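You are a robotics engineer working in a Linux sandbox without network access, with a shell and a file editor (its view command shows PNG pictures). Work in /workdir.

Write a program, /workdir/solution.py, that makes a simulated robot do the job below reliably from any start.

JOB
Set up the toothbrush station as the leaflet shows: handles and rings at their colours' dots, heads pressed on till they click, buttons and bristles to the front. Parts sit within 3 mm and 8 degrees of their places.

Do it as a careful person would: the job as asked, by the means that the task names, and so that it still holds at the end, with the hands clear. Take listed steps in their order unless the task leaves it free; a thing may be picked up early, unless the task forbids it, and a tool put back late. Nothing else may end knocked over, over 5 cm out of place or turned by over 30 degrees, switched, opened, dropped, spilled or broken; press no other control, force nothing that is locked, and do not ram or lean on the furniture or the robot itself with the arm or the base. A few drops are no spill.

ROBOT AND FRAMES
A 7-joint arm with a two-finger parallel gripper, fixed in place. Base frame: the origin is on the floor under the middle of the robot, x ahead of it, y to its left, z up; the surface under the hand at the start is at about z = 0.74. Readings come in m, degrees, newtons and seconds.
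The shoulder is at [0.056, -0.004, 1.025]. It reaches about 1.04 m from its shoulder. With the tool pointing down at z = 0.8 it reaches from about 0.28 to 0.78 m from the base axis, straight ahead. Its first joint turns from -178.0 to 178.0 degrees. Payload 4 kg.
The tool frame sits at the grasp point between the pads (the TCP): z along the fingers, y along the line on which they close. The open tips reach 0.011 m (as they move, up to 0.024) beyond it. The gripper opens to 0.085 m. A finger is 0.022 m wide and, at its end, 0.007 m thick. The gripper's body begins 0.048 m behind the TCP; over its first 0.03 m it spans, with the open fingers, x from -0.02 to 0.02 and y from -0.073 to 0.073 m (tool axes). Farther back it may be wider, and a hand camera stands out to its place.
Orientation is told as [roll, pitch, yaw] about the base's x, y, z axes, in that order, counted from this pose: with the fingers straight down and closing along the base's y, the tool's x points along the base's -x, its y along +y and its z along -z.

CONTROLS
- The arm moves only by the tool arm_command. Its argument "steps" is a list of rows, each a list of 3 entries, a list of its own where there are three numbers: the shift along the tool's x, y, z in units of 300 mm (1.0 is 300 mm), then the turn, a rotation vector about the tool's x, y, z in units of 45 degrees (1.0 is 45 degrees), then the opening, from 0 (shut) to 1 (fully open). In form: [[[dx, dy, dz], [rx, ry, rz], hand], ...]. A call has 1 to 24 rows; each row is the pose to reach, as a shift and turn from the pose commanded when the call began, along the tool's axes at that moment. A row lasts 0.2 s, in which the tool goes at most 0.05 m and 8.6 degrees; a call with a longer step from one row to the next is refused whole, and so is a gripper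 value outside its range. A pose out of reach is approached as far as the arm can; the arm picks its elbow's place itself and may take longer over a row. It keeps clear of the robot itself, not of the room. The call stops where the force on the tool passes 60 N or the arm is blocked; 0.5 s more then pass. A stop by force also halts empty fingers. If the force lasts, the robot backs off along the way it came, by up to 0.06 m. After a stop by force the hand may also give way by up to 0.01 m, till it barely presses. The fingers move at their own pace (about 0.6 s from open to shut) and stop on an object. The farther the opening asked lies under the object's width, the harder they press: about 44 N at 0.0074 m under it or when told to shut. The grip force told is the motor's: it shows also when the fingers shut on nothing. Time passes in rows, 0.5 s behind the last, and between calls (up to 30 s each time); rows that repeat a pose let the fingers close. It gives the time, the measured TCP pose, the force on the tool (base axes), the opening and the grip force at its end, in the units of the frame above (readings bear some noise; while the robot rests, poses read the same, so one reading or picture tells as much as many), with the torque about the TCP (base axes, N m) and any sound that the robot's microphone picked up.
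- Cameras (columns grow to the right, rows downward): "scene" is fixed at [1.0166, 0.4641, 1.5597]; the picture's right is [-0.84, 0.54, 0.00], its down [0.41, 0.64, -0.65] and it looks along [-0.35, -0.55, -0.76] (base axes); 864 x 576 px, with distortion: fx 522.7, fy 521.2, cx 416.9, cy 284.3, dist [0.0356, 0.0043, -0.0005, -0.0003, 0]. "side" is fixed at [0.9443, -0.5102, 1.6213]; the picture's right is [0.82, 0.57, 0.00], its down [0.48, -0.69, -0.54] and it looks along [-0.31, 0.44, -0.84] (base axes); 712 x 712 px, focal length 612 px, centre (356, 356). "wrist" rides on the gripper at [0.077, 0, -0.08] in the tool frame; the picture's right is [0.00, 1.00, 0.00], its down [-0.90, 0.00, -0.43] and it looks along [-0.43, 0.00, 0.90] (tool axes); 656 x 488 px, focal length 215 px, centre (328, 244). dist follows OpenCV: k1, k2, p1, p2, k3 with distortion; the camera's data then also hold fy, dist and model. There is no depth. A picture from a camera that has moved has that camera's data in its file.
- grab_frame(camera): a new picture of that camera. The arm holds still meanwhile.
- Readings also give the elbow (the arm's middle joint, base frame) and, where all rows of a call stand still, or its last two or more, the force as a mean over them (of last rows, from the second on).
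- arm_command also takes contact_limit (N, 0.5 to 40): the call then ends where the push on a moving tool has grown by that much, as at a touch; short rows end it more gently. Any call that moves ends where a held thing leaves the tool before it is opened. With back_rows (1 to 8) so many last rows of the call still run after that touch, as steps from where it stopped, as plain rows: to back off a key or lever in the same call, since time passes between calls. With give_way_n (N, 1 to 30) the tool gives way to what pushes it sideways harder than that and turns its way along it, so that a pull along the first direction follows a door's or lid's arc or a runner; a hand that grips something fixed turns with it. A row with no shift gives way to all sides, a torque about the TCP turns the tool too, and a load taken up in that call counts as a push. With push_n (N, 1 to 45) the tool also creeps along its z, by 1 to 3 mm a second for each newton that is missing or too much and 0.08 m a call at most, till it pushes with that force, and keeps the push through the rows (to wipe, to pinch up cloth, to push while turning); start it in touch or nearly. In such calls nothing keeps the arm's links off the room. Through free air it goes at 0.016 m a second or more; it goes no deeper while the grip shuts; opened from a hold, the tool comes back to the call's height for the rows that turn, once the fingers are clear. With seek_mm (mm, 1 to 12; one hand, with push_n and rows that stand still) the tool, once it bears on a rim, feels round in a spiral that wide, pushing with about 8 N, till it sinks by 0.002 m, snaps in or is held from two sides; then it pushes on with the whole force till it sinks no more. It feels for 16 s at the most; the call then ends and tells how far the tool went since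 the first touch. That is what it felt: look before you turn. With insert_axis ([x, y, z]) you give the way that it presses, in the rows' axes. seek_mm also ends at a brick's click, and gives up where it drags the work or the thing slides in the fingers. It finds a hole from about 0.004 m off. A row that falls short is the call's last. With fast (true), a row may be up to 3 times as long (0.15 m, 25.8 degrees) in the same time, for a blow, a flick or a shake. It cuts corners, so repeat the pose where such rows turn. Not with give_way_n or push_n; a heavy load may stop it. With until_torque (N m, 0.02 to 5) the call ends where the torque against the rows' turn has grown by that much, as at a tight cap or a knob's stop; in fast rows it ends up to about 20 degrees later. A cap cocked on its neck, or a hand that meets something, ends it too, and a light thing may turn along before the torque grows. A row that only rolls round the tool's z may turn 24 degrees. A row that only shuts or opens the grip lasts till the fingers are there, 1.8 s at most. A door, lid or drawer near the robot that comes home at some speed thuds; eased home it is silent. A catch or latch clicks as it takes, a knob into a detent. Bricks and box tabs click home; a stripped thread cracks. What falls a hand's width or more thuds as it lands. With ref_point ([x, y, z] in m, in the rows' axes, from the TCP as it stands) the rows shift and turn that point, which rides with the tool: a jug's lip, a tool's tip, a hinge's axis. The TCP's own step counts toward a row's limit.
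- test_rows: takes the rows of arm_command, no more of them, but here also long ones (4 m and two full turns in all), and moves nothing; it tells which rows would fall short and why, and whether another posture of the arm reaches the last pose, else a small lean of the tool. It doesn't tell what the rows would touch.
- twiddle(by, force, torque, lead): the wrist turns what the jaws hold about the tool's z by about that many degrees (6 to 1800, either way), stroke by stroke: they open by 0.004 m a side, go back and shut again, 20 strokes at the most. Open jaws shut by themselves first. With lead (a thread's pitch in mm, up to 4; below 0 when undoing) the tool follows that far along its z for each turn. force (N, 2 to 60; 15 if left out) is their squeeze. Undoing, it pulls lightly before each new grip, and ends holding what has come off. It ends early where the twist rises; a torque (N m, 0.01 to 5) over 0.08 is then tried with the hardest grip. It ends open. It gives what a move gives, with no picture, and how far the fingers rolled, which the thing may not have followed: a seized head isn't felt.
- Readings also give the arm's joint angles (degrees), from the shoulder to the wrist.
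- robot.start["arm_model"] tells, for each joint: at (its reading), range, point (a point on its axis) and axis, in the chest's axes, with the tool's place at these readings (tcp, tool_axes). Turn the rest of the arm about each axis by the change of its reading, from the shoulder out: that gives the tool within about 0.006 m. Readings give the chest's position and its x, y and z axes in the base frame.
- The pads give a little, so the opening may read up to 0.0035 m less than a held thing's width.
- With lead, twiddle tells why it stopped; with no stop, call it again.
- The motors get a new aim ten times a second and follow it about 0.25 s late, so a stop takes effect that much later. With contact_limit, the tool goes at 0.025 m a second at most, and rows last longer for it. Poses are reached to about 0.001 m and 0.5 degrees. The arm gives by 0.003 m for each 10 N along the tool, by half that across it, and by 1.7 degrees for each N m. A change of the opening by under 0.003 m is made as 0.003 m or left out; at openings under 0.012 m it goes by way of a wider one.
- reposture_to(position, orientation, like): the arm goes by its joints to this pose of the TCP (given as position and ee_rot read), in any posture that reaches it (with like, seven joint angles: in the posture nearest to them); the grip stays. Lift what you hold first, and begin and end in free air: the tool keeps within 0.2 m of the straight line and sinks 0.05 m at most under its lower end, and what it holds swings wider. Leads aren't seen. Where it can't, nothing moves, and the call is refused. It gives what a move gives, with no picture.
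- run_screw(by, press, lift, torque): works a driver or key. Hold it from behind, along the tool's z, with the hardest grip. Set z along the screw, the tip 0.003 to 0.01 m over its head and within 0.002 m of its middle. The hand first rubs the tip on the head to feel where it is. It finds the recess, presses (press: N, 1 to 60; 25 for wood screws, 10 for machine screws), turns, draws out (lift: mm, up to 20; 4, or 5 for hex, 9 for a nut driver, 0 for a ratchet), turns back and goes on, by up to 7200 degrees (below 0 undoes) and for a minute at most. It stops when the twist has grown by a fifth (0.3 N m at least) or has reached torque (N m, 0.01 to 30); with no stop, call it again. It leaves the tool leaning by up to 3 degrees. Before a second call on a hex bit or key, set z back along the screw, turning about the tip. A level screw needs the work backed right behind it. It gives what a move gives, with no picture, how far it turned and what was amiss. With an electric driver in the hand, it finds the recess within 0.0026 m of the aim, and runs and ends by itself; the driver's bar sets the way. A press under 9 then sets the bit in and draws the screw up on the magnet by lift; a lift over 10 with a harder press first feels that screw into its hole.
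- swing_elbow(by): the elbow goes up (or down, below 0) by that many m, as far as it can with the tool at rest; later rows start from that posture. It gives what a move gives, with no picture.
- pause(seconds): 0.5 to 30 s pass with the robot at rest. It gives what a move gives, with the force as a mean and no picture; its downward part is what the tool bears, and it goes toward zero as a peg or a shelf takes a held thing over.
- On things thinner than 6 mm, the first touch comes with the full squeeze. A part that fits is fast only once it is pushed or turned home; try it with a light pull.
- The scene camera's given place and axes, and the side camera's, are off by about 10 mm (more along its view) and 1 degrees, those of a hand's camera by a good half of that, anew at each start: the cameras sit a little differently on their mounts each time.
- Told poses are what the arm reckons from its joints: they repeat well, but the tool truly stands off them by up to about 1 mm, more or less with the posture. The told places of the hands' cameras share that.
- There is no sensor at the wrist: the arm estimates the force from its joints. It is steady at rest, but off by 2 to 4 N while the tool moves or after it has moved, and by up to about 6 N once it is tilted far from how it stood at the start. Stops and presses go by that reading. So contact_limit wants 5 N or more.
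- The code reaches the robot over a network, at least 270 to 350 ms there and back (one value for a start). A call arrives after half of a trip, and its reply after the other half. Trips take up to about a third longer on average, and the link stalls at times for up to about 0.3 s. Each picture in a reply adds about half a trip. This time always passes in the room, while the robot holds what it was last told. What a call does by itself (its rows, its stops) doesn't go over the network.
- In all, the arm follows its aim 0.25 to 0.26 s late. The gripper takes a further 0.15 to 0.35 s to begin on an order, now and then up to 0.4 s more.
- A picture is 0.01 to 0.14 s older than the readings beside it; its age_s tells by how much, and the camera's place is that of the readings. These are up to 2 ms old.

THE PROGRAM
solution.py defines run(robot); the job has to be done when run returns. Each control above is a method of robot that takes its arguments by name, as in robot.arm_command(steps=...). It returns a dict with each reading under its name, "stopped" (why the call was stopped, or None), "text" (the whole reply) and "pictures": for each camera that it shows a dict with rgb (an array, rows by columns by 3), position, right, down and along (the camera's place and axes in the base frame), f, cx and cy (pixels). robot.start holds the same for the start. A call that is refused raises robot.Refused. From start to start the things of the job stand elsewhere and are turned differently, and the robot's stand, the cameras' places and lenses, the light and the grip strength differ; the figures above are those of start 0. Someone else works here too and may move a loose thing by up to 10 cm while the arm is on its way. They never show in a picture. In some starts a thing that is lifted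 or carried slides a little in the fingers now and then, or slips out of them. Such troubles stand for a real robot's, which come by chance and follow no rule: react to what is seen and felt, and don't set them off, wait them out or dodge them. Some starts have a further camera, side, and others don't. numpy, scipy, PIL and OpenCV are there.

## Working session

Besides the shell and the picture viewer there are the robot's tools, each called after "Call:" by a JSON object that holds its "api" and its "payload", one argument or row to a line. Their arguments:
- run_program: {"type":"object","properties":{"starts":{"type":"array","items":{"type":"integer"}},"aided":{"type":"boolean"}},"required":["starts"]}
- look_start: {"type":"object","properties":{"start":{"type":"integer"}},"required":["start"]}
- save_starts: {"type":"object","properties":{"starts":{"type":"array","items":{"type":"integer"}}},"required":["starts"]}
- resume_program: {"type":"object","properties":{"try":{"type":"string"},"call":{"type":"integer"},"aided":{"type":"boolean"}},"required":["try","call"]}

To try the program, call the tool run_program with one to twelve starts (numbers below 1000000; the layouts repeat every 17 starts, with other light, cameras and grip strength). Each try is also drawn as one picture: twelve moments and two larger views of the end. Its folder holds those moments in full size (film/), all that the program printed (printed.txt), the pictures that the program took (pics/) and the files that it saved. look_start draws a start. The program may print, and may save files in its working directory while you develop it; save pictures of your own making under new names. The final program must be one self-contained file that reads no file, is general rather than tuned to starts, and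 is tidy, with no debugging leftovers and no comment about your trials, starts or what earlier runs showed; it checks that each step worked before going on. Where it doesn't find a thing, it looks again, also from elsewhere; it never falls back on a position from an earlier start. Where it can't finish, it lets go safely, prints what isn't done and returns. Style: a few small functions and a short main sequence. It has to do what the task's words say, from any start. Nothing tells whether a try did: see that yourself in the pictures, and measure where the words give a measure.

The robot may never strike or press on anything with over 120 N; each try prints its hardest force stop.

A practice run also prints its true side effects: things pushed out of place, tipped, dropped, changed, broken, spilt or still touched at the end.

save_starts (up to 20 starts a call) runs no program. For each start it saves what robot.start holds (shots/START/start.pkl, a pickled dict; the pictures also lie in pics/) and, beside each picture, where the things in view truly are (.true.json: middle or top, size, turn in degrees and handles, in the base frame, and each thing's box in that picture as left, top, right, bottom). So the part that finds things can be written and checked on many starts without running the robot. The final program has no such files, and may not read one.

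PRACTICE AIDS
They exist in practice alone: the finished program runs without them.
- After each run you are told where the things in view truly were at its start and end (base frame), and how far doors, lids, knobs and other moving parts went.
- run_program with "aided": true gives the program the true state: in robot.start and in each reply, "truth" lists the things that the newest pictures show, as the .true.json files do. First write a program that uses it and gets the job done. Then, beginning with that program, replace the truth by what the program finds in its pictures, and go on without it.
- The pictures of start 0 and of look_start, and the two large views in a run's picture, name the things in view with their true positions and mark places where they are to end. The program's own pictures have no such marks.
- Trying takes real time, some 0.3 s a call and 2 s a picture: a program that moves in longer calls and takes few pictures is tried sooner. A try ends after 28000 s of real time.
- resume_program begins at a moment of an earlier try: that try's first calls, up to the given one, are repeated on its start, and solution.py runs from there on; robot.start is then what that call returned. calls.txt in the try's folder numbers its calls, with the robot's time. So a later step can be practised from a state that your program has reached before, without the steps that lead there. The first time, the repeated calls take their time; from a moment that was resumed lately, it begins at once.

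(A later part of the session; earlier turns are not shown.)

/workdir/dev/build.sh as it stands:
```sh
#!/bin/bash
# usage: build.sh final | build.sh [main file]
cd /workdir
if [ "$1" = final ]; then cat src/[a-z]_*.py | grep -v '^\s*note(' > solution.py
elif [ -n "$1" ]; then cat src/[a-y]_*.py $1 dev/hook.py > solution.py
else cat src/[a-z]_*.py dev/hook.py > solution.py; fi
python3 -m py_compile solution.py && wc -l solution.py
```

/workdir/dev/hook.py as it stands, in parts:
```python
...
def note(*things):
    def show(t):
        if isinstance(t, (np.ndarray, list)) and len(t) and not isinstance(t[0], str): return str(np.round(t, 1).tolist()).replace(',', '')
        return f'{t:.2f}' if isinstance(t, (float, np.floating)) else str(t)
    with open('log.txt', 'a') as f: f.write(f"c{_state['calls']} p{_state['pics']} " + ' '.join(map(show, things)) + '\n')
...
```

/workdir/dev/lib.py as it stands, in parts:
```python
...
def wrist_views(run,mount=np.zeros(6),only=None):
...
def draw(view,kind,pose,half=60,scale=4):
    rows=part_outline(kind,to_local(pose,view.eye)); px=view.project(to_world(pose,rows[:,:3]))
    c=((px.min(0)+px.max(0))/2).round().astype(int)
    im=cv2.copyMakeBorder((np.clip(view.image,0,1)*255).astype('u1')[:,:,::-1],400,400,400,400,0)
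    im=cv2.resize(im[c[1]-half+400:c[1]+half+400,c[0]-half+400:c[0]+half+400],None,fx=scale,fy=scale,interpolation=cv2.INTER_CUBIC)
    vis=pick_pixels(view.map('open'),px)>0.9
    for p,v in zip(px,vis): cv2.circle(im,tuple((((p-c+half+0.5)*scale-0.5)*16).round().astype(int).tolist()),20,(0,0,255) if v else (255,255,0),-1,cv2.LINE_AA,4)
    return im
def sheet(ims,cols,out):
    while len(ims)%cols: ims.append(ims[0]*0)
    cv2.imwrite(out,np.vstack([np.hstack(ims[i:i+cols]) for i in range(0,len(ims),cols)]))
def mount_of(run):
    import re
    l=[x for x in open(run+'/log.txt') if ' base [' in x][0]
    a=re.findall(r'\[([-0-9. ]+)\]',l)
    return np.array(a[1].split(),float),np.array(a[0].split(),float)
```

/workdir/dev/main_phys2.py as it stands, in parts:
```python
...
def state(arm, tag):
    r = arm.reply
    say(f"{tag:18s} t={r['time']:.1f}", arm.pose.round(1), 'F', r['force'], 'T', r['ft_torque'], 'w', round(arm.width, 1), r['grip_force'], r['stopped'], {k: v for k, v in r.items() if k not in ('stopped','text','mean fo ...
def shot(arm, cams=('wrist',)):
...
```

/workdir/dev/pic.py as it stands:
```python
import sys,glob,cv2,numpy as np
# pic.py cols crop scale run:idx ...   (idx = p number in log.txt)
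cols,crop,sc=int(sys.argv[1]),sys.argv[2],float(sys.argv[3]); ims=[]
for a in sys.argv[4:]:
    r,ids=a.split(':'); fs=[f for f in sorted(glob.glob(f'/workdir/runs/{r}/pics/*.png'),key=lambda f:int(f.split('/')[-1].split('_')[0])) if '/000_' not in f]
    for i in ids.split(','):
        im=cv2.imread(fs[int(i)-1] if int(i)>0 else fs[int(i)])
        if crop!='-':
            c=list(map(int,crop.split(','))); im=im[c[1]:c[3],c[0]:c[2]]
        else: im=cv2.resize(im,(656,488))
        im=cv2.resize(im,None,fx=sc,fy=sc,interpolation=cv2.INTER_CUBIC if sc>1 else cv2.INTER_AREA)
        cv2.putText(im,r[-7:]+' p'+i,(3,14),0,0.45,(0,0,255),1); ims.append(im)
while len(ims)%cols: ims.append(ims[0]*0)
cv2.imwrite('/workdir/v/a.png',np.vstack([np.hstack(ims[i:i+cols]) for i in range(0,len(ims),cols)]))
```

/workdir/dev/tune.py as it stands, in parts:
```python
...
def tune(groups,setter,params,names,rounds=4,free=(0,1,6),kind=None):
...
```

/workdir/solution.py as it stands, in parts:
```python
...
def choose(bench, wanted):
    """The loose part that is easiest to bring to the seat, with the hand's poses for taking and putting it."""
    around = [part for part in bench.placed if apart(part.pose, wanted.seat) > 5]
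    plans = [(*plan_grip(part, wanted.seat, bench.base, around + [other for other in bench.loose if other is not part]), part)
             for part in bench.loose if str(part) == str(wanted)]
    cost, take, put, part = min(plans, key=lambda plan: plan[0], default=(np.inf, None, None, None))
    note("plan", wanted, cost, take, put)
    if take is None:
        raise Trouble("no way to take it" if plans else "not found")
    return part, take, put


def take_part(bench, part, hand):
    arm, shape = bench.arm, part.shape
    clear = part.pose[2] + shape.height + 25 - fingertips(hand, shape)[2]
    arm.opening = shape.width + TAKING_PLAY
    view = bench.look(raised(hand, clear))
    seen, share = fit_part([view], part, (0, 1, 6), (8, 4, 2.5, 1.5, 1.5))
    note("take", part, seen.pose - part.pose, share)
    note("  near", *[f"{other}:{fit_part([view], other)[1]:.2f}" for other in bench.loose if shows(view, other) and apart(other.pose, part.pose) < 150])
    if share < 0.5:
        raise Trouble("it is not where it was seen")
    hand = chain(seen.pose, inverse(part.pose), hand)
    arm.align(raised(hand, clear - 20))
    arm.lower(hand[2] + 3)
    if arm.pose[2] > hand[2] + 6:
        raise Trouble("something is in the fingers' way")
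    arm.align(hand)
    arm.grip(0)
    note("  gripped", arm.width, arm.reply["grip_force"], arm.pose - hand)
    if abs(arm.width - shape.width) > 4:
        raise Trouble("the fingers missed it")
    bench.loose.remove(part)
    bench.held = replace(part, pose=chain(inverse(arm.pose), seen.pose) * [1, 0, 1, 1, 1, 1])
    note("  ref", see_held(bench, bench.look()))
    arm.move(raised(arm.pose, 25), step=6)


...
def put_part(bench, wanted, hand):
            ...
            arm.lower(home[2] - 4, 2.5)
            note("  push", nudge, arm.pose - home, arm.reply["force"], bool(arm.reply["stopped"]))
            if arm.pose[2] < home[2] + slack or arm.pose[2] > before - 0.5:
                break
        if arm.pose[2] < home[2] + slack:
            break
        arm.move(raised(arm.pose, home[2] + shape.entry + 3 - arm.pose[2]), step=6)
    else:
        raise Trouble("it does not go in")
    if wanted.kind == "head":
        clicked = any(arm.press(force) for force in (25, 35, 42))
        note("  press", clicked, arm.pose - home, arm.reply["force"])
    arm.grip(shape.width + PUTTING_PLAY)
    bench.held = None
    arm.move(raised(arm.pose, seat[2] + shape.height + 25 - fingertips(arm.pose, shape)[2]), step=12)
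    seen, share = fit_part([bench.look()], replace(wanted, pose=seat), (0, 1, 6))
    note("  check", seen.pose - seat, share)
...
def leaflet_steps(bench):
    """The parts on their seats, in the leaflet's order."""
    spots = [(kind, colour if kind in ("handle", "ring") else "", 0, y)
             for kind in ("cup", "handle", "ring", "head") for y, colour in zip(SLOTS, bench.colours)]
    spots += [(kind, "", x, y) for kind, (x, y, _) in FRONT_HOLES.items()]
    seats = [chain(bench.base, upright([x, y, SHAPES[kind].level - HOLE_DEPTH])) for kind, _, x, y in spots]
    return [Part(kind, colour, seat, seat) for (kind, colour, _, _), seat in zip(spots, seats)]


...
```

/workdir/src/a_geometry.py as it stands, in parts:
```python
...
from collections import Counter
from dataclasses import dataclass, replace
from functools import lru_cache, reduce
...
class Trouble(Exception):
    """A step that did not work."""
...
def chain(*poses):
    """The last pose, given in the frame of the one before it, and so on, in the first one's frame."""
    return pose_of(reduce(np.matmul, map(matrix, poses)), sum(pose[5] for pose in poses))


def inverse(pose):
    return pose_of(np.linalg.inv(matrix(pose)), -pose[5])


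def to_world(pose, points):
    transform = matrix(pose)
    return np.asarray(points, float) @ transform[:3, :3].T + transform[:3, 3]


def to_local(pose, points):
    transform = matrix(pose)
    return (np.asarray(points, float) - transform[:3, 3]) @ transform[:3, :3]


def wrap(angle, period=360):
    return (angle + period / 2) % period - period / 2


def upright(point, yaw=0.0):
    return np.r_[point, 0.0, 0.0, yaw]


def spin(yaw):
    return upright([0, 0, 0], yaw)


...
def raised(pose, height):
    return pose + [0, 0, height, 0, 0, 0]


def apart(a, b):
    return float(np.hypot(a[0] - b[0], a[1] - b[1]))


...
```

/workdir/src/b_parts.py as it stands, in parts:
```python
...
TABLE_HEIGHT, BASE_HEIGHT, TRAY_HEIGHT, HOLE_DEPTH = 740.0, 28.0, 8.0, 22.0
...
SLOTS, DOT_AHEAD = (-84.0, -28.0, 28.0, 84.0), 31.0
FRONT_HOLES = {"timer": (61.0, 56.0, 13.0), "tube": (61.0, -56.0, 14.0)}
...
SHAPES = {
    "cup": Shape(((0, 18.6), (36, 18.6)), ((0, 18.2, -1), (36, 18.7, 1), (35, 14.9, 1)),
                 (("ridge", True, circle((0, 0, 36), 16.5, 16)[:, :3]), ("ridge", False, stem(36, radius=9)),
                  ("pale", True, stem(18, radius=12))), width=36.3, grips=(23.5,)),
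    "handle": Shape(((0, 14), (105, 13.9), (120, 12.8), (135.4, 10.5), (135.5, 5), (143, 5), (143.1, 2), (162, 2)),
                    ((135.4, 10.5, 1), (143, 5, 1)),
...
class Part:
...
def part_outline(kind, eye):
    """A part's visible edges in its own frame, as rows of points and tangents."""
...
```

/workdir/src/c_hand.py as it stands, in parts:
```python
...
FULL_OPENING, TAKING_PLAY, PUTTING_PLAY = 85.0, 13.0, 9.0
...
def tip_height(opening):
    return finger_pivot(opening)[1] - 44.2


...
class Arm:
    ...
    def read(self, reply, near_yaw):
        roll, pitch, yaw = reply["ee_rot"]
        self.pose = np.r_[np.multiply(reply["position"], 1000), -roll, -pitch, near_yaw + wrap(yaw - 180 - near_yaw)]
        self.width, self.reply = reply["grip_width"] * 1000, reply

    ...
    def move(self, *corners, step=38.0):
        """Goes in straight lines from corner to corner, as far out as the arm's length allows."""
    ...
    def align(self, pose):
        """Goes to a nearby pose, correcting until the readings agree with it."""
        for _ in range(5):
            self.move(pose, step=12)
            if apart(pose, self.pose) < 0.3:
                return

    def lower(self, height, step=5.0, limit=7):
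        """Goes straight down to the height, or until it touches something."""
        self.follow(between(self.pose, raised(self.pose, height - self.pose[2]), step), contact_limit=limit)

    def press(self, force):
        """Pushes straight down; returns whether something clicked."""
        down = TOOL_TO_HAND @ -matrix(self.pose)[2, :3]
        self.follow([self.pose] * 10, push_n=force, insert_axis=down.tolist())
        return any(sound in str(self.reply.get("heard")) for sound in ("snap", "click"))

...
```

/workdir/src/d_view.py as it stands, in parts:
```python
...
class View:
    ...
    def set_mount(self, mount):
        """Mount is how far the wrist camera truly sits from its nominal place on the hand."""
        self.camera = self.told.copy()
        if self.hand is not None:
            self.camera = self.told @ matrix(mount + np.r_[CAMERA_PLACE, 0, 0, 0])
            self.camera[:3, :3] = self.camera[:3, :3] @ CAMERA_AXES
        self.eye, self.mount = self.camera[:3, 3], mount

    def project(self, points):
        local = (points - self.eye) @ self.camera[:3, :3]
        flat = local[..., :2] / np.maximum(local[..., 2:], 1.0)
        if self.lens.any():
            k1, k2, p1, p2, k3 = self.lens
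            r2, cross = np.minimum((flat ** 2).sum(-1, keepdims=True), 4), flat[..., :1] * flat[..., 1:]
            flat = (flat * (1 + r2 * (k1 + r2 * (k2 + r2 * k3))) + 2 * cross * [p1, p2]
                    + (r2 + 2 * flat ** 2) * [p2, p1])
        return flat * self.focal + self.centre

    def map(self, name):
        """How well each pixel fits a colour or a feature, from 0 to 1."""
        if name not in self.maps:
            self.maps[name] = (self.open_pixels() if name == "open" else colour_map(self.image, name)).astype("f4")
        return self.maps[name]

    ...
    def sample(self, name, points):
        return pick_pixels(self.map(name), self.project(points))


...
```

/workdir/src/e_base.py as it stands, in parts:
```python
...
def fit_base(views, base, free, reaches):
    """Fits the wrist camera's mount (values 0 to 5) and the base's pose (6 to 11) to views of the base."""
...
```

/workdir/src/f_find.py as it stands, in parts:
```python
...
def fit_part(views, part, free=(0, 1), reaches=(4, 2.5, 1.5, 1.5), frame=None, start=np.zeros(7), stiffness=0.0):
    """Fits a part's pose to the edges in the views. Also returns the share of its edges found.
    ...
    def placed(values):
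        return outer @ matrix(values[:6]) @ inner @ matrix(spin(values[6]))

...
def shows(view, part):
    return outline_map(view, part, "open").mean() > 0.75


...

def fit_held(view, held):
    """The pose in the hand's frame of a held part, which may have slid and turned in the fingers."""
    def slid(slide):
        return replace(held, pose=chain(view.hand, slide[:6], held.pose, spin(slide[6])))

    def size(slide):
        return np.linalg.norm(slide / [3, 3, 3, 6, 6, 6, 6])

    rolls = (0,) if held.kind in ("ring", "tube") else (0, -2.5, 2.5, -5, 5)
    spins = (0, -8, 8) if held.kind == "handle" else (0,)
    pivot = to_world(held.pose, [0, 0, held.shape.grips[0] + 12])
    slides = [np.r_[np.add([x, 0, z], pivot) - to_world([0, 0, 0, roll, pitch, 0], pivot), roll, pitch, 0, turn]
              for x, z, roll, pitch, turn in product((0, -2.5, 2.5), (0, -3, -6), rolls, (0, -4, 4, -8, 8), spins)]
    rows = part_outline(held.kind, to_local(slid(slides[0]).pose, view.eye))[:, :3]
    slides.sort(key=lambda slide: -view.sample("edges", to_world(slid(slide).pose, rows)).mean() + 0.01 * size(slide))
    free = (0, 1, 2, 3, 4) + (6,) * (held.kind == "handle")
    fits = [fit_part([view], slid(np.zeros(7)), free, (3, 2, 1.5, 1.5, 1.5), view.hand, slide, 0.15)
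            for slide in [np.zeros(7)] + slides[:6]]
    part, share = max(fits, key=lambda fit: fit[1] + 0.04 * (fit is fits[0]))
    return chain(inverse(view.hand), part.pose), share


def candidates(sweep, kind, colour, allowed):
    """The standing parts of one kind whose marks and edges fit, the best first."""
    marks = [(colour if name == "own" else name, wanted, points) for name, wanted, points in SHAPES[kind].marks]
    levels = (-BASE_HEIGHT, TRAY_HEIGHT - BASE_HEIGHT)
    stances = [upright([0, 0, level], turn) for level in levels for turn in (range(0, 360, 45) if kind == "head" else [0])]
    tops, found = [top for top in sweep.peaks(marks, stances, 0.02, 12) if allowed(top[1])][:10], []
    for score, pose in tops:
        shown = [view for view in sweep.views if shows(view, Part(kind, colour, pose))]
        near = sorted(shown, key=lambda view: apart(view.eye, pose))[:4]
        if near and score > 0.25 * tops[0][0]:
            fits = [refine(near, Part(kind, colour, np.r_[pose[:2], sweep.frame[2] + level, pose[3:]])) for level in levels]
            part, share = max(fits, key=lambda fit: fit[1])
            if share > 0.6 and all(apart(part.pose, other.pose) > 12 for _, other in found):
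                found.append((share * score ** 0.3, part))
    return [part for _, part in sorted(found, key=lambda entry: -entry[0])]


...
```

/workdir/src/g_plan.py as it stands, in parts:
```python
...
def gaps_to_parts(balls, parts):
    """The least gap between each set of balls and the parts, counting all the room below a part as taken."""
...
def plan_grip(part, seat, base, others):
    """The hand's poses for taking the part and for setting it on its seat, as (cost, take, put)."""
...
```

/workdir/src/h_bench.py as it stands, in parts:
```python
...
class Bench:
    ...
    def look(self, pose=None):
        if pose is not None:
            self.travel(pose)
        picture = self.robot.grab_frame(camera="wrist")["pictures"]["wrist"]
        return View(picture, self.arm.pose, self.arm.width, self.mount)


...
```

```bash
cd /workdir && python3 - <<'E'
p='src/d_view.py'; s=open(p).read()
s=s.replace('''    def project(self, points):''','''    def from_hand(self):
        """The same view, with the hand's frame in place of the base frame."""
        view = copy(self)
        view.told, view.hand = np.eye(4), np.zeros(6)
        view.set_mount(self.mount)
        return view

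    def project(self, points):''')
open(p,'w').write(s)
p='src/a_geometry.py'; s=open(p).read()
s=s.replace("from dataclasses","from copy import copy\nfrom dataclasses")
open(p,'w').write(s)

p='src/f_find.py'; s=open(p).read()
a=s.index('def fit_held'); b=s.index('def candidates')
s=s[:a]+'''def fit_held(views, held):
    """A held part's pose in the hand's frame, where it may have slid and turned, and the share of its edges found."""
    def merit(slide):
        points = to_world(chain(grip, slide[:6], inverse(grip), held.pose, spin(slide[6])), outline)
        return np.min([view.sample("edges", points) for view in views], 0).mean() - 0.003 * np.linalg.norm(slide)

    views, grip = [view.from_hand() for view in views], upright(to_world(held.pose, [0, 0, held.shape.grips[0] + 12]))
    outline = part_outline(held.kind, to_local(held.pose, views[0].eye))[:, :3]
    rolls = (0,) if held.kind in ("ring", "tube") else (0, -2, 2, -4, 4, -6, 6)
    turns = (0, -8, 8) if held.kind == "handle" else (0,)
    slides = list(np.array(list(product((0, -2.5, 2.5), (0,), (0, -3, -6), rolls, (0, -4, 4, -8, 8), (0,), turns)), float))
    free = (0, 1, 2, 3, 4) + (6,) * (len(turns) > 1)
    fits = [fit_part(views, held, free, (3, 2, 1.5, 1.5, 1.5), grip, slide, 0.2)
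            for slide in slides[:1] + sorted(slides, key=merit)[-8:]]
    return max(fits, key=lambda fit: fit[1] + 0.04 * (fit is fits[0]))


'''+s[b:]
open(p,'w').write(s)
E
cat > src/i_steps.py <<'E'
# ---------------------------------------------------------------- taking and seating a part

NUDGES = ((0, 0), (1.3, 0), (-1.3, 0), (0, 1.3), (0, -1.3), (2.8, 0), (-2.8, 0))


def above(hand, part):
    """The hand's pose, raised until the fingertips are well over the part's top."""
    tips = to_world(hand, [0, 0, tip_height(part.shape.width)])
    return raised(hand, part.pose[2] + part.shape.height + 25 - tips[2])


def choose(bench, wanted):
    """The loose part that is easiest to bring to the seat, with the hand's poses for taking and putting it."""
    around = [part for part in bench.placed if apart(part.pose, wanted.seat) > 5]
    plans = [(*plan_grip(part, wanted.seat, bench.base, around + [other for other in bench.loose if other is not part]), part)
             for part in bench.loose if str(part) == str(wanted)]
    cost, take, put, part = min(plans, key=lambda plan: plan[0], default=(np.inf, None, None, None))
    note("plan", wanted, cost, take, put)
    if take is None:
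        raise Trouble("no way to take it" if plans else "not found")
    return part, take, put


def in_plain_sight(view, part, parts):
    sight = np.linspace(view.eye, to_world(part.pose, [0, 0, part.shape.height / 2]), 40)
    others = [other for other in parts if other is not part]
    return shows(view, part) and gaps_to_parts(np.c_[sight, np.full(40, 6)][None], others)[0] > 0


def take_part(bench, part, hand):
    arm, shape = bench.arm, part.shape
    arm.opening = shape.width + TAKING_PLAY
    view = bench.look(above(hand, part))
    seen, share = fit_part([view], part, (0, 1, 6))
    note("take", part, seen.pose - part.pose, share)
    note("  near", *[f"{other.kind}:{fit_part([view], other)[1]:.2f}" for other in bench.loose if in_plain_sight(view, other, bench.loose) and apart(other.pose, part.pose) < 180])
    if share < 0.5:
        raise Trouble("it is not where it was seen")
    hand = chain(seen.pose, inverse(part.pose), hand)
    arm.align(raised(above(hand, part), -20))
    arm.lower(hand[2] + 3)
    if arm.pose[2] > hand[2] + 6:
        raise Trouble("something is in the fingers' way")
    arm.align(hand)
    arm.grip(0)
    note("  gripped", arm.width, arm.reply["grip_force"], arm.pose - hand)
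    if abs(arm.width - shape.width) > 3.5:
        raise Trouble("the fingers missed it")
    bench.loose.remove(part)
    bench.held = replace(part, pose=chain(inverse(arm.pose), seen.pose) * [1, 0, 1, 1, 1, 1])
    arm.move(raised(arm.pose, 25), step=6)


def see_seat(bench, views, wanted):
    """The seat as it shows in the views, going by the base or by the part that takes the new one."""
    if wanted.shape.host:
        host = next(part for part in bench.placed if part.kind == wanted.shape.host and apart(part.seat, wanted.seat) < 5)
        seen, share = fit_part(views, host)
        shift = seen.pose - host.seat
    else:
        base, share = fit_base(views, bench.base, (6, 7), (4, 2.5, 1.5, 1.5))
        shift = base - bench.base
    note("  seat", shift[:2], share)
    return wanted.seat + np.r_[shift[:2], 0, 0, 0, 0]


def aim_at_seat(bench, wanted, hand):
    """Looks at the held part and its seat; returns the hand's pose that brings the part home."""
    shape = wanted.shape
    views = [bench.look(raised(hand, shape.entry + height)) for height in (60, 22)]
    held, share = fit_held(views, bench.held)
    note("  held", to_local(bench.held.pose, held.pose[:3]), held.pose[3:] - bench.held.pose[3:], share, bench.arm.width, bench.held.pose)
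    if share > 0.5:
        bench.held = held
    yaw = chain(hand, bench.held.pose)[5]
    seat = see_seat(bench, views, wanted)
    seat[5] = yaw + (wrap(seat[5] - yaw, shape.period) if shape.period else 0)
    return chain(seat, inverse(bench.held.pose))


def insert(arm, home, entry, slack):
    """Feels the held part into its place with light pushes; returns whether it got to within the slack."""
    for nudge in NUDGES:
        arm.align(raised(home, entry + 3) + np.r_[to_world(spin(home[5]), [*nudge, 0]), 0, 0, 0])
        for _ in range(4):
            before = arm.pose[2]
            arm.lower(home[2] - 3, 2.5)
            note("  push", nudge, arm.pose - home, arm.reply["force"], bool(arm.reply["stopped"]))
            if arm.pose[2] < home[2] + slack:
                return True
            if arm.pose[2] > before - 0.5:
                break
        arm.move(raised(arm.pose, home[2] + entry + 3 - arm.pose[2]), step=6)
    return False


def put_part(bench, wanted, hand):
    arm, shape = bench.arm, wanted.shape
    for round_ in range(3):
        home = aim_at_seat(bench, wanted, hand)
        if insert(arm, home, shape.entry, 12 if wanted.kind == "head" else 3 + round_):
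            break
    else:
        raise Trouble("it does not go in")
    if wanted.kind == "head":
        clicked = next((force for force in (12, 18, 25, 35, 42) if arm.press(force)), 0)
        note("  press", clicked, arm.pose - home, arm.reply["force"])
    arm.grip(shape.width + PUTTING_PLAY)
    bench.held = None
    arm.move(above(home, wanted), step=12)
    seen, share = fit_part([bench.look()], wanted, (0, 1, 6))
    note("  check", seen.pose - wanted.seat, share)
    bench.placed.append(seen)


def leaflet_steps(bench):
    """The parts on their seats, in the leaflet's order."""
    spots = [(kind, colour if kind in ("handle", "ring") else "", 0, y)
             for kind in ("cup", "handle", "ring", "head") for y, colour in zip(SLOTS, bench.colours)]
    spots += [(kind, "", x, y) for kind, (x, y, _) in FRONT_HOLES.items()]
    seats = [chain(bench.base, upright([x, y, SHAPES[kind].level - HOLE_DEPTH])) for kind, _, x, y in spots]
    return [Part(kind, colour, seat, seat) for (kind, colour, _, _), seat in zip(spots, seats)]


E
cat > dev/rep.py <<'E'
import re,sys,glob
# compact report: only what is unusual
for run in sys.argv[1:]:
  for d in sorted(glob.glob(f'/workdir/runs/{run}*'),key=lambda x:int(x.split('start')[-1])):
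    L=[l.rstrip() for l in open(d+'/log.txt')]; out=[]; cur=''; pushes=[]; press=[]; checks=[]
    def flush():
        if len(pushes)>1: out.append(f'{cur} pushes '+' '.join(pushes))
        pushes.clear()
    for l in L:
        m=re.match(r'c(\d+) p(\d+) +(\w+) ?(.*)',l)
        if not m:
            if 'Error' in l or 'Trouble:' in l: out.append(l[:150])
            continue
        c,p,k,r=m.groups(); arr=[[float(x) for x in a.split()] for a in re.findall(r'\[([-0-9. ]+)\]',r)]
        if k=='plan':
            flush(); cur=re.match(r'[a-z ]+',r).group(0).strip()
        elif k=='take':
            sh=float(r.split()[-1])
            if sh<0.7 or max(map(abs,arr[0][:2]))>1.5 or abs(arr[0][5])>5: out.append(f'p{p} take {r}')
        elif k=='near':
            low=[x for x in r.split() if float(x.split(':')[1])<0.4 and 'peg' not in x]
            if low: out.append(f'p{p} near {low}')
        elif k=='held':
            sh=float(r.split(']')[2].split()[0])
            if sh<0.6 or max(map(abs,arr[0]))>1.9 or max(map(abs,arr[1]))>2.5: out.append(f'c{c} p{p} {cur} held {arr[0]} {arr[1]} {sh}')
        elif k=='seat':
            if float(r.split()[-1])<0.55 or max(map(abs,arr[0]))>2: out.append(f'p{p} {cur} seat {r}')
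        elif k=='push': pushes.append(r.split(')')[0].replace(' ','')[1:]+':'+str(arr[0][2]))
        elif k=='press': press.append(r.split()[0]+':'+str(arr[0][2]))
        elif k=='check':
            sh=float(r.split()[-1]); checks.append(sh)
            if sh<0.6 or max(map(abs,arr[0][:2]))>2 or abs(arr[0][5])>4: out.append(f'p{p} {cur} check {r}')
        elif k in('TROUBLE','HEARD','STOPPED','RECOVER'): out.append(f'c{c} p{p} {k} {r[:110]}')
    flush()
    print('==',d.split('/')[-1],len(checks),'checks; press',' '.join(press)); [print('  ',o[:200]) for o in out]
E
sed -i 's/\[self.pose\] \* 10, push_n/[self.pose] * 7, push_n/' src/c_hand.py; dev/build.sh
```

```text
1064 solution.py
```

Call:
{"api": "run_program", "payload": {
  "starts": [4,5,6,7,12,9]
}}

```text
start 4: the program ran to its end; ended at 1003 s after 624 calls; force stops 0; side effects: none; picture: runs/011_start4/film.png
truly, at the start (base frame, m): drip cup middle [0.642, -0.31, 0.766], turned 91.0 degrees; teal brush handle middle [0.514, -0.185, 0.829], turned 91.0 degrees; teal marker ring middle [0.655, 0.323, 0.752], turned 90.0 degrees; drip cup middle [0.576, -0.298, 0.766], turned 109.0 degrees; pink brush handle middle [0.517, -0.313, 0.829], turned 91.0 degrees; pink marker ring middle [0.655, 0.451, 0.752], turned 90.0 degrees; drip cup middle [0.639, -0.182, 0.766], turned 91.0 degrees; blue brush handle middle [0.513, -0.121, 0.829], turned 91.0 degrees; blue marker ring middle [0.655, 0.259, 0.752], turned 90.0 degrees; drip cup middle [0.571, -0.118, 0.766], turned 121.0 degrees; yellow brush handle middle [0.516, -0.249, 0.829], turned 91.0 degrees; yellow marker ring middle [0.655, 0.387, 0.752], turned 90.0 degrees; mint toothpaste tube middle [0.53, 0.307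, 0.811], turned -39.0 degrees; sand timer middle [0.47, 0.324, 0.79], turned 108.0 degrees; brush head middle [0.577, 0.259, 0.784], turned 90.0 degrees; brush head middle [0.577, 0.323, 0.784], turned 90.0 degrees
truly, at the end (base frame, m): drip cup middle [0.543, 0.043, 0.764], turned 161.0 degrees; teal brush handle middle [0.544, -0.015, 0.831], turned 90.0 degrees; teal marker ring middle [0.545, -0.015, 0.889], turned 61.0 degrees; drip cup middle [0.544, -0.015, 0.764], turned 138.0 degrees; pink brush handle middle [0.544, 0.043, 0.831], turned 89.0 degrees; pink marker ring middle [0.544, 0.043, 0.889], turned 59.0 degrees; drip cup middle [0.542, 0.099, 0.764], turned 151.0 degrees; blue brush handle middle [0.542, 0.1, 0.831], turned 89.0 degrees; blue marker ring middle [0.542, 0.099, 0.889], turned 80.0 degrees; drip cup middle [0.542, 0.155, 0.764], turned -165.0 degrees; yellow brush handle middle [0.542, 0.155, 0.831], turned 89.0 degrees; yellow marker ring middle [0.542, 0.155, 0.889], turned 81.0 degrees; mint toothpaste tube middle [0.604, 0.015, 0.809], turned 89.0 degrees; sand timer middle [0.603, 0.126, 0.788], turned 78.0 degrees; brush head middle [0.547, -0.015, 0.93], turned 90.0 degrees; brush head middle [0.546, 0.043, 0.93], turned 90.0 degrees

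start 5: the program ran to its end; ended at 855 s after 536 calls; force stops 0; side effects: none; picture: runs/011_start5/film.png
truly, at the start (base frame, m): drip cup middle [0.69, -0.428, 0.766], turned -9.0 degrees; teal brush handle middle [0.51, -0.333, 0.829], turned 90.0 degrees; teal marker ring middle [0.655, 0.173, 0.752], turned 90.0 degrees; drip cup middle [0.664, -0.326, 0.766], turned -38.0 degrees; pink brush handle middle [0.51, -0.461, 0.829], turned 90.0 degrees; pink marker ring middle [0.655, 0.301, 0.752], turned 90.0 degrees; drip cup middle [0.59, -0.341, 0.766], turned -169.0 degrees; blue brush handle middle [0.51, -0.269, 0.829], turned 90.0 degrees; blue marker ring middle [0.655, 0.109, 0.752], turned 90.0 degrees; drip cup middle [0.678, -0.26, 0.766], turned -133.0 degrees; yellow brush handle middle [0.51, -0.397, 0.829], turned 90.0 degrees; yellow marker ring middle [0.635, 0.223, 0.752], turned -95.0 degrees; mint toothpaste tube middle [0.53, 0.313, 0.811], turned -137.0 degrees; sand timer middle [0.489, 0.188, 0.79], turned -53.0 degrees; brush head middle [0.577, 0.109, 0.784], turned 90.0 degrees; brush head middle [0.577, 0.173, 0.784], turned 90.0 degrees
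truly, at the end (base frame, m): drip cup middle [0.543, 0.003, 0.764], turned 61.0 degrees; teal brush handle middle [0.542, -0.164, 0.831], turned 90.0 degrees; teal marker ring middle [0.542, -0.164, 0.889], turned 51.0 degrees; drip cup middle [0.543, -0.053, 0.764], turned -47.0 degrees; pink brush handle middle [0.542, -0.108, 0.831], turned 90.0 degrees; pink marker ring middle [0.542, -0.108, 0.889], turned 51.0 degrees; drip cup middle [0.543, -0.164, 0.764], turned -158.0 degrees; blue brush handle middle [0.543, -0.053, 0.831], turned 91.0 degrees; blue marker ring middle [0.543, -0.053, 0.889], turned 69.0 degrees; drip cup middle [0.542, -0.108, 0.764], turned -162.0 degrees; yellow brush handle middle [0.543, 0.004, 0.831], turned 91.0 degrees; yellow marker ring middle [0.543, 0.004, 0.889], turned -113.0 degrees; mint toothpaste tube middle [0.604, -0.136, 0.809], turned 89.0 degrees; sand timer middle [0.603, -0.024, 0.788], turned -73.0 degrees; brush head middle [0.544, -0.164, 0.93], turned 90.0 degrees; brush head middle [0.545, -0.108, 0.93], turned 90.0 degrees

start 6: the program ran to its end; ended at 859 s after 536 calls; force stops 0; side effects: none; picture: runs/011_start6/film.png
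truly, at the start (base frame, m): drip cup middle [0.647, -0.458, 0.766], turned 69.0 degrees; teal brush handle middle [0.56, -0.333, 0.829], turned 90.0 degrees; teal marker ring middle [0.705, 0.173, 0.752], turned 90.0 degrees; drip cup middle [0.638, -0.263, 0.766], turned -70.0 degrees; pink brush handle middle [0.56, -0.461, 0.829], turned 90.0 degrees; pink marker ring middle [0.705, 0.301, 0.752], turned 90.0 degrees; drip cup middle [0.657, -0.332, 0.766], turned 41.0 degrees; blue brush handle middle [0.56, -0.269, 0.829], turned 90.0 degrees; blue marker ring middle [0.705, 0.109, 0.752], turned 90.0 degrees; drip cup middle [0.722, -0.265, 0.766], turned 49.0 degrees; yellow brush handle middle [0.56, -0.397, 0.829], turned 90.0 degrees; yellow marker ring middle [0.705, 0.237, 0.752], turned 90.0 degrees; mint toothpaste tube middle [0.549, 0.196, 0.811], turned -154.0 degrees; sand timer middle [0.536, 0.104, 0.79], turned -117.0 degrees; brush head middle [0.627, 0.109, 0.784], turned 90.0 degrees; brush head middle [0.627, 0.173, 0.784], turned 90.0 degrees
truly, at the end (base frame, m): drip cup middle [0.594, 0.004, 0.764], turned 148.0 degrees; teal brush handle middle [0.594, -0.164, 0.831], turned 90.0 degrees; teal marker ring middle [0.594, -0.164, 0.889], turned 51.0 degrees; drip cup middle [0.594, -0.164, 0.764], turned -71.0 degrees; pink brush handle middle [0.595, -0.109, 0.831], turned 87.0 degrees; pink marker ring middle [0.594, -0.109, 0.889], turned 52.0 degrees; drip cup middle [0.594, -0.109, 0.764], turned 32.0 degrees; blue brush handle middle [0.593, -0.051, 0.831], turned 90.0 degrees; blue marker ring middle [0.594, -0.051, 0.889], turned 69.0 degrees; drip cup middle [0.593, -0.052, 0.764], turned 29.0 degrees; yellow brush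 handle middle [0.594, 0.005, 0.831], turned 90.0 degrees; yellow marker ring middle [0.594, 0.005, 0.889], turned 72.0 degrees; mint toothpaste tube middle [0.654, -0.135, 0.809], turned 90.0 degrees; sand timer middle [0.655, -0.023, 0.788], turned -127.0 degrees; brush head middle [0.597, -0.164, 0.93], turned 90.0 degrees; brush head middle [0.597, -0.109, 0.93], turned 89.0 degrees

start 7: the program ran to its end; ended at 852 s after 532 calls; force stops 0; side effects: none; picture: runs/011_start7/film.png
truly, at the start (base frame, m): drip cup middle [0.642, -0.394, 0.766], turned 176.0 degrees; teal brush handle middle [0.581, -0.277, 0.829], turned 94.0 degrees; teal marker ring middle [0.711, 0.214, 0.752], turned 87.0 degrees; drip cup middle [0.704, -0.286, 0.766], turned -160.0 degrees; pink brush handle middle [0.589, -0.405, 0.829], turned 94.0 degrees; pink marker ring middle [0.717, 0.342, 0.752], turned 87.0 degrees; drip cup middle [0.636, -0.331, 0.766], turned 6.0 degrees; blue brush handle middle [0.577, -0.213, 0.829], turned 94.0 degrees; blue marker ring middle [0.708, 0.15, 0.752], turned 87.0 degrees; drip cup middle [0.717, -0.213, 0.766], turned 111.0 degrees; yellow brush handle middle [0.585, -0.341, 0.829], turned 94.0 degrees; yellow marker ring middle [0.699, 0.273, 0.752], turned 104.0 degrees; mint toothpaste tube middle [0.568, 0.237, 0.811], turned 129.0 degrees; sand timer middle [0.553, 0.153, 0.79], turned -66.0 degrees; brush head middle [0.63, 0.154, 0.784], turned 87.0 degrees; brush head middle [0.633, 0.218, 0.784], turned 87.0 degrees
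truly, at the end (base frame, m): drip cup middle [0.592, 0.054, 0.764], turned -115.0 degrees; teal brush handle middle [0.593, -0.114, 0.831], turned 91.0 degrees; teal marker ring middle [0.593, -0.114, 0.889], turned 59.0 degrees; drip cup middle [0.593, -0.058, 0.764], turned 179.0 degrees; pink brush handle middle [0.592, -0.058, 0.831], turned 90.0 degrees; pink marker ring middle [0.591, -0.058, 0.889], turned 47.0 degrees; drip cup middle [0.593, -0.002, 0.764], turned 76.0 degrees; blue brush handle middle [0.593, -0.002, 0.831], turned 91.0 degrees; blue marker ring middle [0.593, -0.002, 0.889], turned 76.0 degrees; drip cup middle [0.593, -0.114, 0.764], turned 122.0 degrees; yellow brush handle middle [0.592, 0.054, 0.831], turned 92.0 degrees; yellow marker ring middle [0.592, 0.054, 0.889], turned 93.0 degrees; mint toothpaste tube middle [0.654, -0.085, 0.809], turned 90.0 degrees; sand timer middle [0.654, 0.027, 0.788], turned -86.0 degrees; brush head middle [0.595, -0.114, 0.93], turned 90.0 degrees; brush head middle [0.594, -0.058, 0.93], turned 89.0 degrees

start 12: the program ran to its end; ended at 895 s after 542 calls; force stops 0; side effects: none; picture: runs/011_start12/film.png
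truly, at the start (base frame, m): drip cup middle [0.233, -0.65, 0.766], turned 30.0 degrees; teal brush handle middle [0.267, -0.525, 0.829], turned 45.0 degrees; teal marker ring middle [0.727, -0.27, 0.752], turned 45.0 degrees; drip cup middle [0.318, -0.701, 0.766], turned -133.0 degrees; pink brush handle middle [0.176, -0.616, 0.829], turned 45.0 degrees; pink marker ring middle [0.817, -0.179, 0.752], turned 45.0 degrees; drip cup middle [0.384, -0.628, 0.766], turned 147.0 degrees; blue brush handle middle [0.312, -0.48, 0.829], turned 45.0 degrees; blue marker ring middle [0.661, -0.309, 0.752], turned -104.0 degrees; drip cup middle [0.432, -0.599, 0.766], turned -49.0 degrees; yellow brush handle middle [0.222, -0.571, 0.829], turned 45.0 degrees; yellow marker ring middle [0.755, -0.229, 0.752], turned 149.0 degrees; mint toothpaste tube middle [0.638, -0.14, 0.811], turned -50.0 degrees; sand timer middle [0.722, -0.112, 0.79], turned -152.0 degrees; brush head middle [0.627, -0.26, 0.784], turned 45.0 degrees; brush head middle [0.672, -0.215, 0.784], turned 45.0 degrees
truly, at the end (base frame, m): drip cup middle [0.41, -0.429, 0.764], turned 50.0 degrees; teal brush handle middle [0.411, -0.43, 0.831], turned 44.0 degrees; teal marker ring middle [0.411, -0.43, 0.889], turned 16.0 degrees; drip cup middle [0.528, -0.31, 0.764], turned -74.0 degrees; pink brush handle middle [0.449, -0.388, 0.831], turned 45.0 degrees; pink marker ring middle [0.449, -0.387, 0.889], turned 16.0 degrees; drip cup middle [0.449, -0.388, 0.764], turned -111.0 degrees; blue brush handle middle [0.489, -0.35, 0.831], turned 46.0 degrees; blue marker ring middle [0.489, -0.35, 0.889], turned -111.0 degrees; drip cup middle [0.488, -0.35, 0.764], turned 1.0 degrees; yellow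 brush handle middle [0.529, -0.31, 0.831], turned 46.0 degrees; yellow marker ring middle [0.529, -0.309, 0.889], turned 115.0 degrees; mint toothpaste tube middle [0.474, -0.452, 0.809], turned -135.0 degrees; sand timer middle [0.551, -0.373, 0.788], turned 168.0 degrees; brush head middle [0.412, -0.432, 0.93], turned 45.0 degrees; brush head middle [0.451, -0.389, 0.93], turned 45.0 degrees

start 9: the program ran to its end; ended at 907 s after 545 calls; force stops 0; side effects: none; picture: runs/011_start9/film.png
truly, at the start (base frame, m): drip cup middle [0.635, -0.261, 0.766], turned 90.0 degrees; teal brush handle middle [0.51, -0.133, 0.829], turned 90.0 degrees; teal marker ring middle [0.647, 0.393, 0.752], turned -163.0 degrees; drip cup middle [0.596, -0.182, 0.766], turned -87.0 degrees; pink brush handle middle [0.51, -0.261, 0.829], turned 90.0 degrees; pink marker ring middle [0.655, 0.501, 0.752], turned 90.0 degrees; drip cup middle [0.672, -0.103, 0.766], turned -115.0 degrees; blue brush handle middle [0.51, -0.069, 0.829], turned 90.0 degrees; blue marker ring middle [0.636, 0.316, 0.752], turned -102.0 degrees; drip cup middle [0.687, -0.255, 0.766], turned -93.0 degrees; yellow brush handle middle [0.51, -0.197, 0.829], turned 90.0 degrees; yellow marker ring middle [0.64, 0.44, 0.752], turned -87.0 degrees; mint toothpaste tube middle [0.509, 0.409, 0.811], turned -23.0 degrees; sand timer middle [0.495, 0.455, 0.79], turned 90.0 degrees; brush head middle [0.577, 0.309, 0.784], turned 90.0 degrees; brush head middle [0.577, 0.373, 0.784], turned 90.0 degrees
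truly, at the end (base frame, m): drip cup middle [0.542, 0.147, 0.764], turned 149.0 degrees; teal brush handle middle [0.542, 0.037, 0.831], turned 89.0 degrees; teal marker ring middle [0.542, 0.037, 0.889], turned 115.0 degrees; drip cup middle [0.542, 0.093, 0.764], turned -26.0 degrees; pink brush handle middle [0.541, 0.093, 0.831], turned 89.0 degrees; pink marker ring middle [0.541, 0.093, 0.889], turned 60.0 degrees; drip cup middle [0.543, 0.037, 0.764], turned -104.0 degrees; blue brush handle middle [0.542, 0.147, 0.831], turned 90.0 degrees; blue marker ring middle [0.542, 0.147, 0.889], turned -88.0 degrees; drip cup middle [0.542, 0.205, 0.764], turned -29.0 degrees; yellow brush handle middle [0.541, 0.205, 0.831], turned 90.0 degrees; yellow marker ring middle [0.542, 0.205, 0.889], turned -79.0 degrees; mint toothpaste tube middle [0.603, 0.065, 0.809], turned 90.0 degrees; sand timer middle [0.604, 0.176, 0.788], turned 40.0 degrees; brush head middle [0.545, 0.037, 0.93], turned 90.0 degrees; brush head middle [0.544, 0.093, 0.93], turned 90.0 degrees
```

```bash
cd /workdir
python3 dev/rep.py 011
```

```text
== 011_start4 18 checks; press 18:-4.4 25:-4.0 18:-1.7 12:-2.0
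   c205 p42 pink handle held [2.2, -1.0, -0.1] [-0.3, -1.2, -0.1] 0.84
   c257 p50 yellow handle held [1.6, -2.0, 0.1] [-0.4, -0.8, -0.1] 0.83
   c316 p52 yellow handle held [-6.8, 3.6, -0.9] [1.9, 3.6, 0.2] 0.84
   yellow handle pushes 0,0:31.6 0,0:31.5 1.3,0:31.6 1.3,0:31.6 -1.3,0:31.4 -1.3,0:31.3 0,1.3:31.6 0,1.3:31.6 0,-1.3:31.5 0,-1.3:31.5 2.8,0:31.0 2.8,0:30.9 -2.8,0:31.7 -2.8,0:31.7 0,0:30.2 0,0:30.0 1.3,0
   c458 p72 head held [-2.6, 0.7, -3.4] [0.6, 4.1, 0.0] 0.75
   p73 head check [2.1 -1.2 0.0 0.0 0.0 -0.0] 0.82
   c485 p76 head held [-1.6, 0.1, -2.7] [0.1, 4.4, -0.0] 0.69
   p76 head seat [-3.2 1.5] 0.74
   p80 head seat [-2.3 1.5] 0.76
   p84 head seat [-3.2 1.2] 0.77
== 011_start5 18 checks; press 18:-5.2 12:-1.4 18:-4.3 12:-1.1
   p70 head seat [-3.1 0.1] 0.77
   p74 head seat [-3.7 0.2] 0.76
   p75 head check [-0.2 -0.1 0.0 0.0 0.0 4.2] 0.78
   p82 head seat [-2.6 -0.2] 0.78
== 011_start6 18 checks; press 18:-1.7 18:-1.6 18:-2.1 18:-1.8
   c197 p42 pink handle held [-3.4, 0.5, -0.4] [0.5, 1.0, 2.1] 0.8
   pink handle pushes 0,0:31.0 0,0:31.0 1.3,0:31.1 1.3,0:31.1 -1.3,0:-0.4
   p67 yellow ring check [0.7 1.7 0.0 0.0 0.0 0.0] 0.53
   p72 take head [0.1 -0.8 0.0 0.0 0.0 6.2] 0.84
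   c528 p90 tube held [3.8, -3.7, -0.6] [-1.9, -1.5, 0.1] 0.93
== 011_start7 18 checks; press 12:-1.8 18:-2.3 12:-1.5 12:-1.1
   c154 p34 cup held [-1.3, 0.8, 3.2] [-0.1, -0.4, -0.0] 0.8
   p55 teal ring check [-0.5 0.7 0.0 0.0 0.0 0.0] 0.51
   p63 blue ring check [0.9 0.5 0.0 0.0 0.0 0.0] 0.53
   p70 head seat [-2.2 -0.2] 0.84
   p74 head seat [-3.3 -0.2] 0.76
   p82 head seat [-2.3 0.2] 0.82
   p87 timer check [0.1 0.3 0.0 0.0 0.0 0.0] 0.56
== 011_start9 18 checks; press 18:-2.3 18:-2.4 18:-1.8 18:-2.1
   c172 p38 teal handle held [2.3, -0.2, 0.1] [-0.1, -1.1, 0.7] 0.79
   c202 p42 pink handle held [2.2, -1.4, -2.5] [0.3, -0.8, 1.3] 0.8
   c262 p50 yellow handle held [2.5, -2.3, -0.0] [-0.6, -1.4, 0.7] 0.87
   p59 pink ring check [-2.1 0.6 0.0 0.0 0.0 0.0] 0.66
   p63 blue ring check [-0.7 -0.8 0.0 0.0 0.0 0.0] 0.58
   p67 yellow ring check [-0.5 0.8 0.0 0.0 0.0 0.0] 0.50
   p70 head seat [-2.1 1.3] 0.75
   c420 p74 head held [-0.6, 2.8, -0.6] [2.6, -0.7, -0.0] 0.78
   p74 head seat [-3.9 0.6] 0.72
   c482 p82 head held [0.1, -3.7, -0.9] [-3.7, -0.6, -1.0] 0.7
   p84 take timer [0.8 -0.2 0.0 0.0 0.0 0.0] 0.64
   c537 p90 tube held [2.2, -1.4, -0.3] [-1.0, -1.1, 0.0] 0.84
== 011_start12 18 checks; press 18:-1.2 18:-2.3 12:-2.1 18:-1.9
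   c166 p38 teal handle held [-0.3, 0.5, -1.0] [-0.2, -0.1, -3.4] 0.89
   c248 p50 yellow handle held [0.3, 0.9, -3.7] [1.4, -0.0, -0.8] 0.62
   p55 teal ring check [0.3 0.1 0.0 0.0 0.0 0.0] 0.55
   p67 yellow ring check [-0.2 0.0 0.0 0.0 0.0 0.0] 0.59
   c417 p74 head held [0.3, 5.2, 0.0] [4.0, -0.8, 0.0] 0.69
   p74 head seat [-1.7 3.0] 0.78
   p79 head check [1.3 -0.3 0.0 0.0 0.0 -4.5] 0.76
   c481 p82 head held [-0.1, 3.9, -1.0] [3.4, -0.3, 0.3] 0.78
   c532 p90 tube held [-2.9, 1.7, -0.3] [0.8, 1.5, 0.0] 0.87
```

View /workdir/runs/011_start4/film.png

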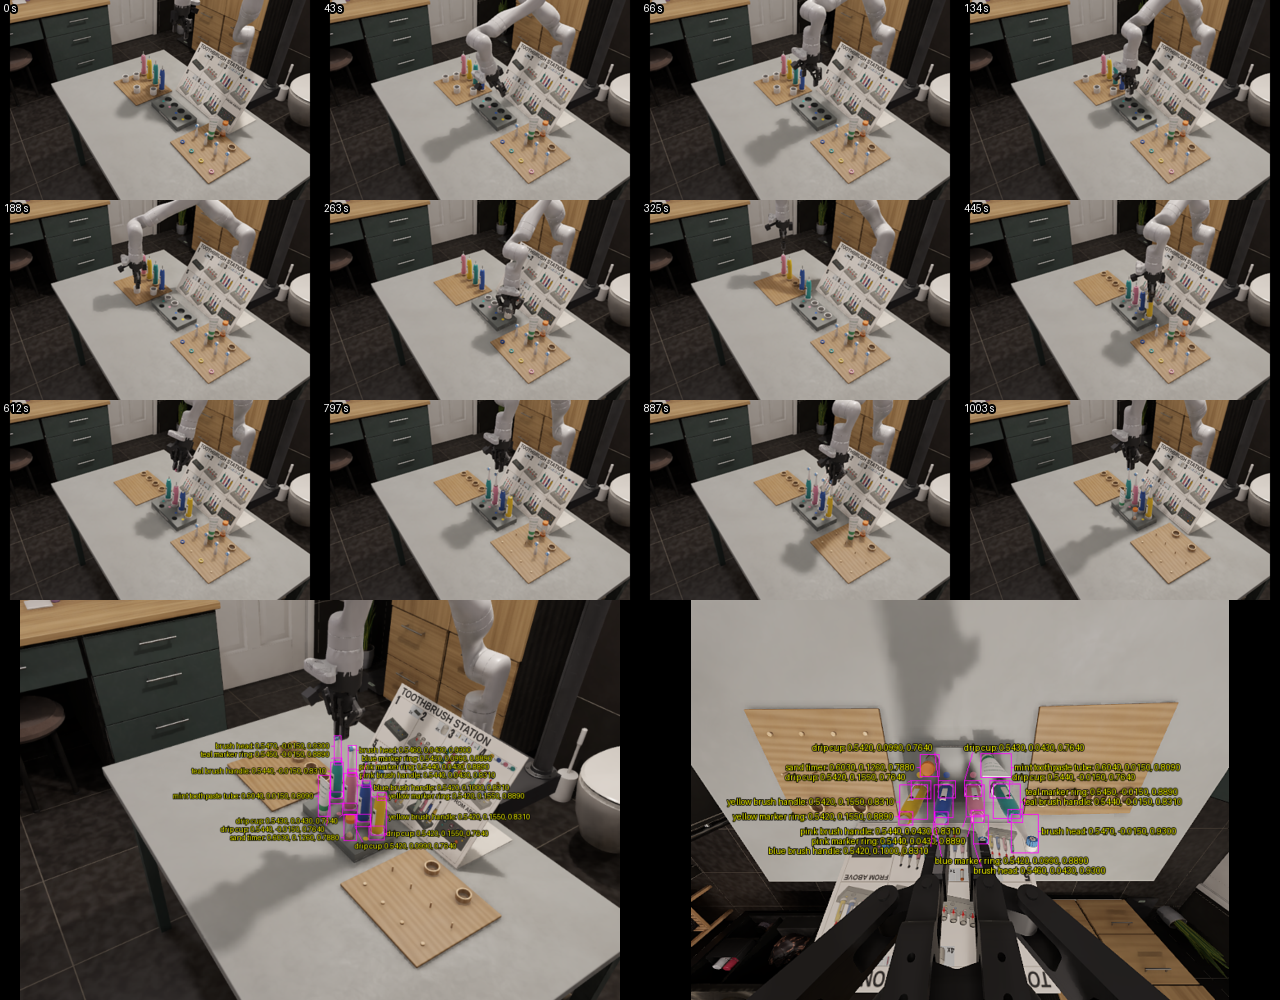

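```bash
cd /workdir/dev && cat >> tune.py <<'E'
def held_pairs(run,kind):
    """[views in the hand frame, kinematic held part, p] for first rounds"""
    m,b=mount_of(run); out=[]; cur=None; first=False
    for l in open(run+'/log.txt'):
        q=re.match(r'c\d+ p\d+ plan (?:(\w+) )?([a-z]+) ',l)
        if q: cur=q.groups(); first=True
        q=re.match(r'c\d+ p(\d+) +held',l)
        if q and cur[1]==kind:
            n=int(q.group(1)); V=wrist_views(run,m,only=[n-2,n-1])
            pose=np.array(re.findall(r'\[([-0-9. ]+)\]',l)[-1].split(),float)
            out.append([[V[n-2].from_hand(),V[n-1].from_hand()],Part(kind,cur[0] or '',pose),n])
    return out
E
python3 - <<'E'
from tune import *
H=held_pairs('../runs/011_start4','handle')+held_pairs('../runs/011_start6','handle')[1:2]
ims=[]
for vs,p,n in H[1:]:
    q,s=fit_held(vs,p); print(n,to_local(p.pose,q.pose[:3]).round(1),s)
    ims+=[draw(vs[1],'handle',q.pose,half=105,scale=4)[:,250:-250]]
sheet(ims,5,'../v/a.png')
E
```

```text
42 [ 2.3 -1.  -0.1] 0.8387096774193549
46 [-2.5  1.8 -0.4] 0.84375
50 [ 1.7 -2.   0.1] 0.8221476510067114
52 [-6.8  3.6 -0.9] 0.8412162162162162
42 [-0.7 -0.4 -0.3] 0.7601351351351351
```

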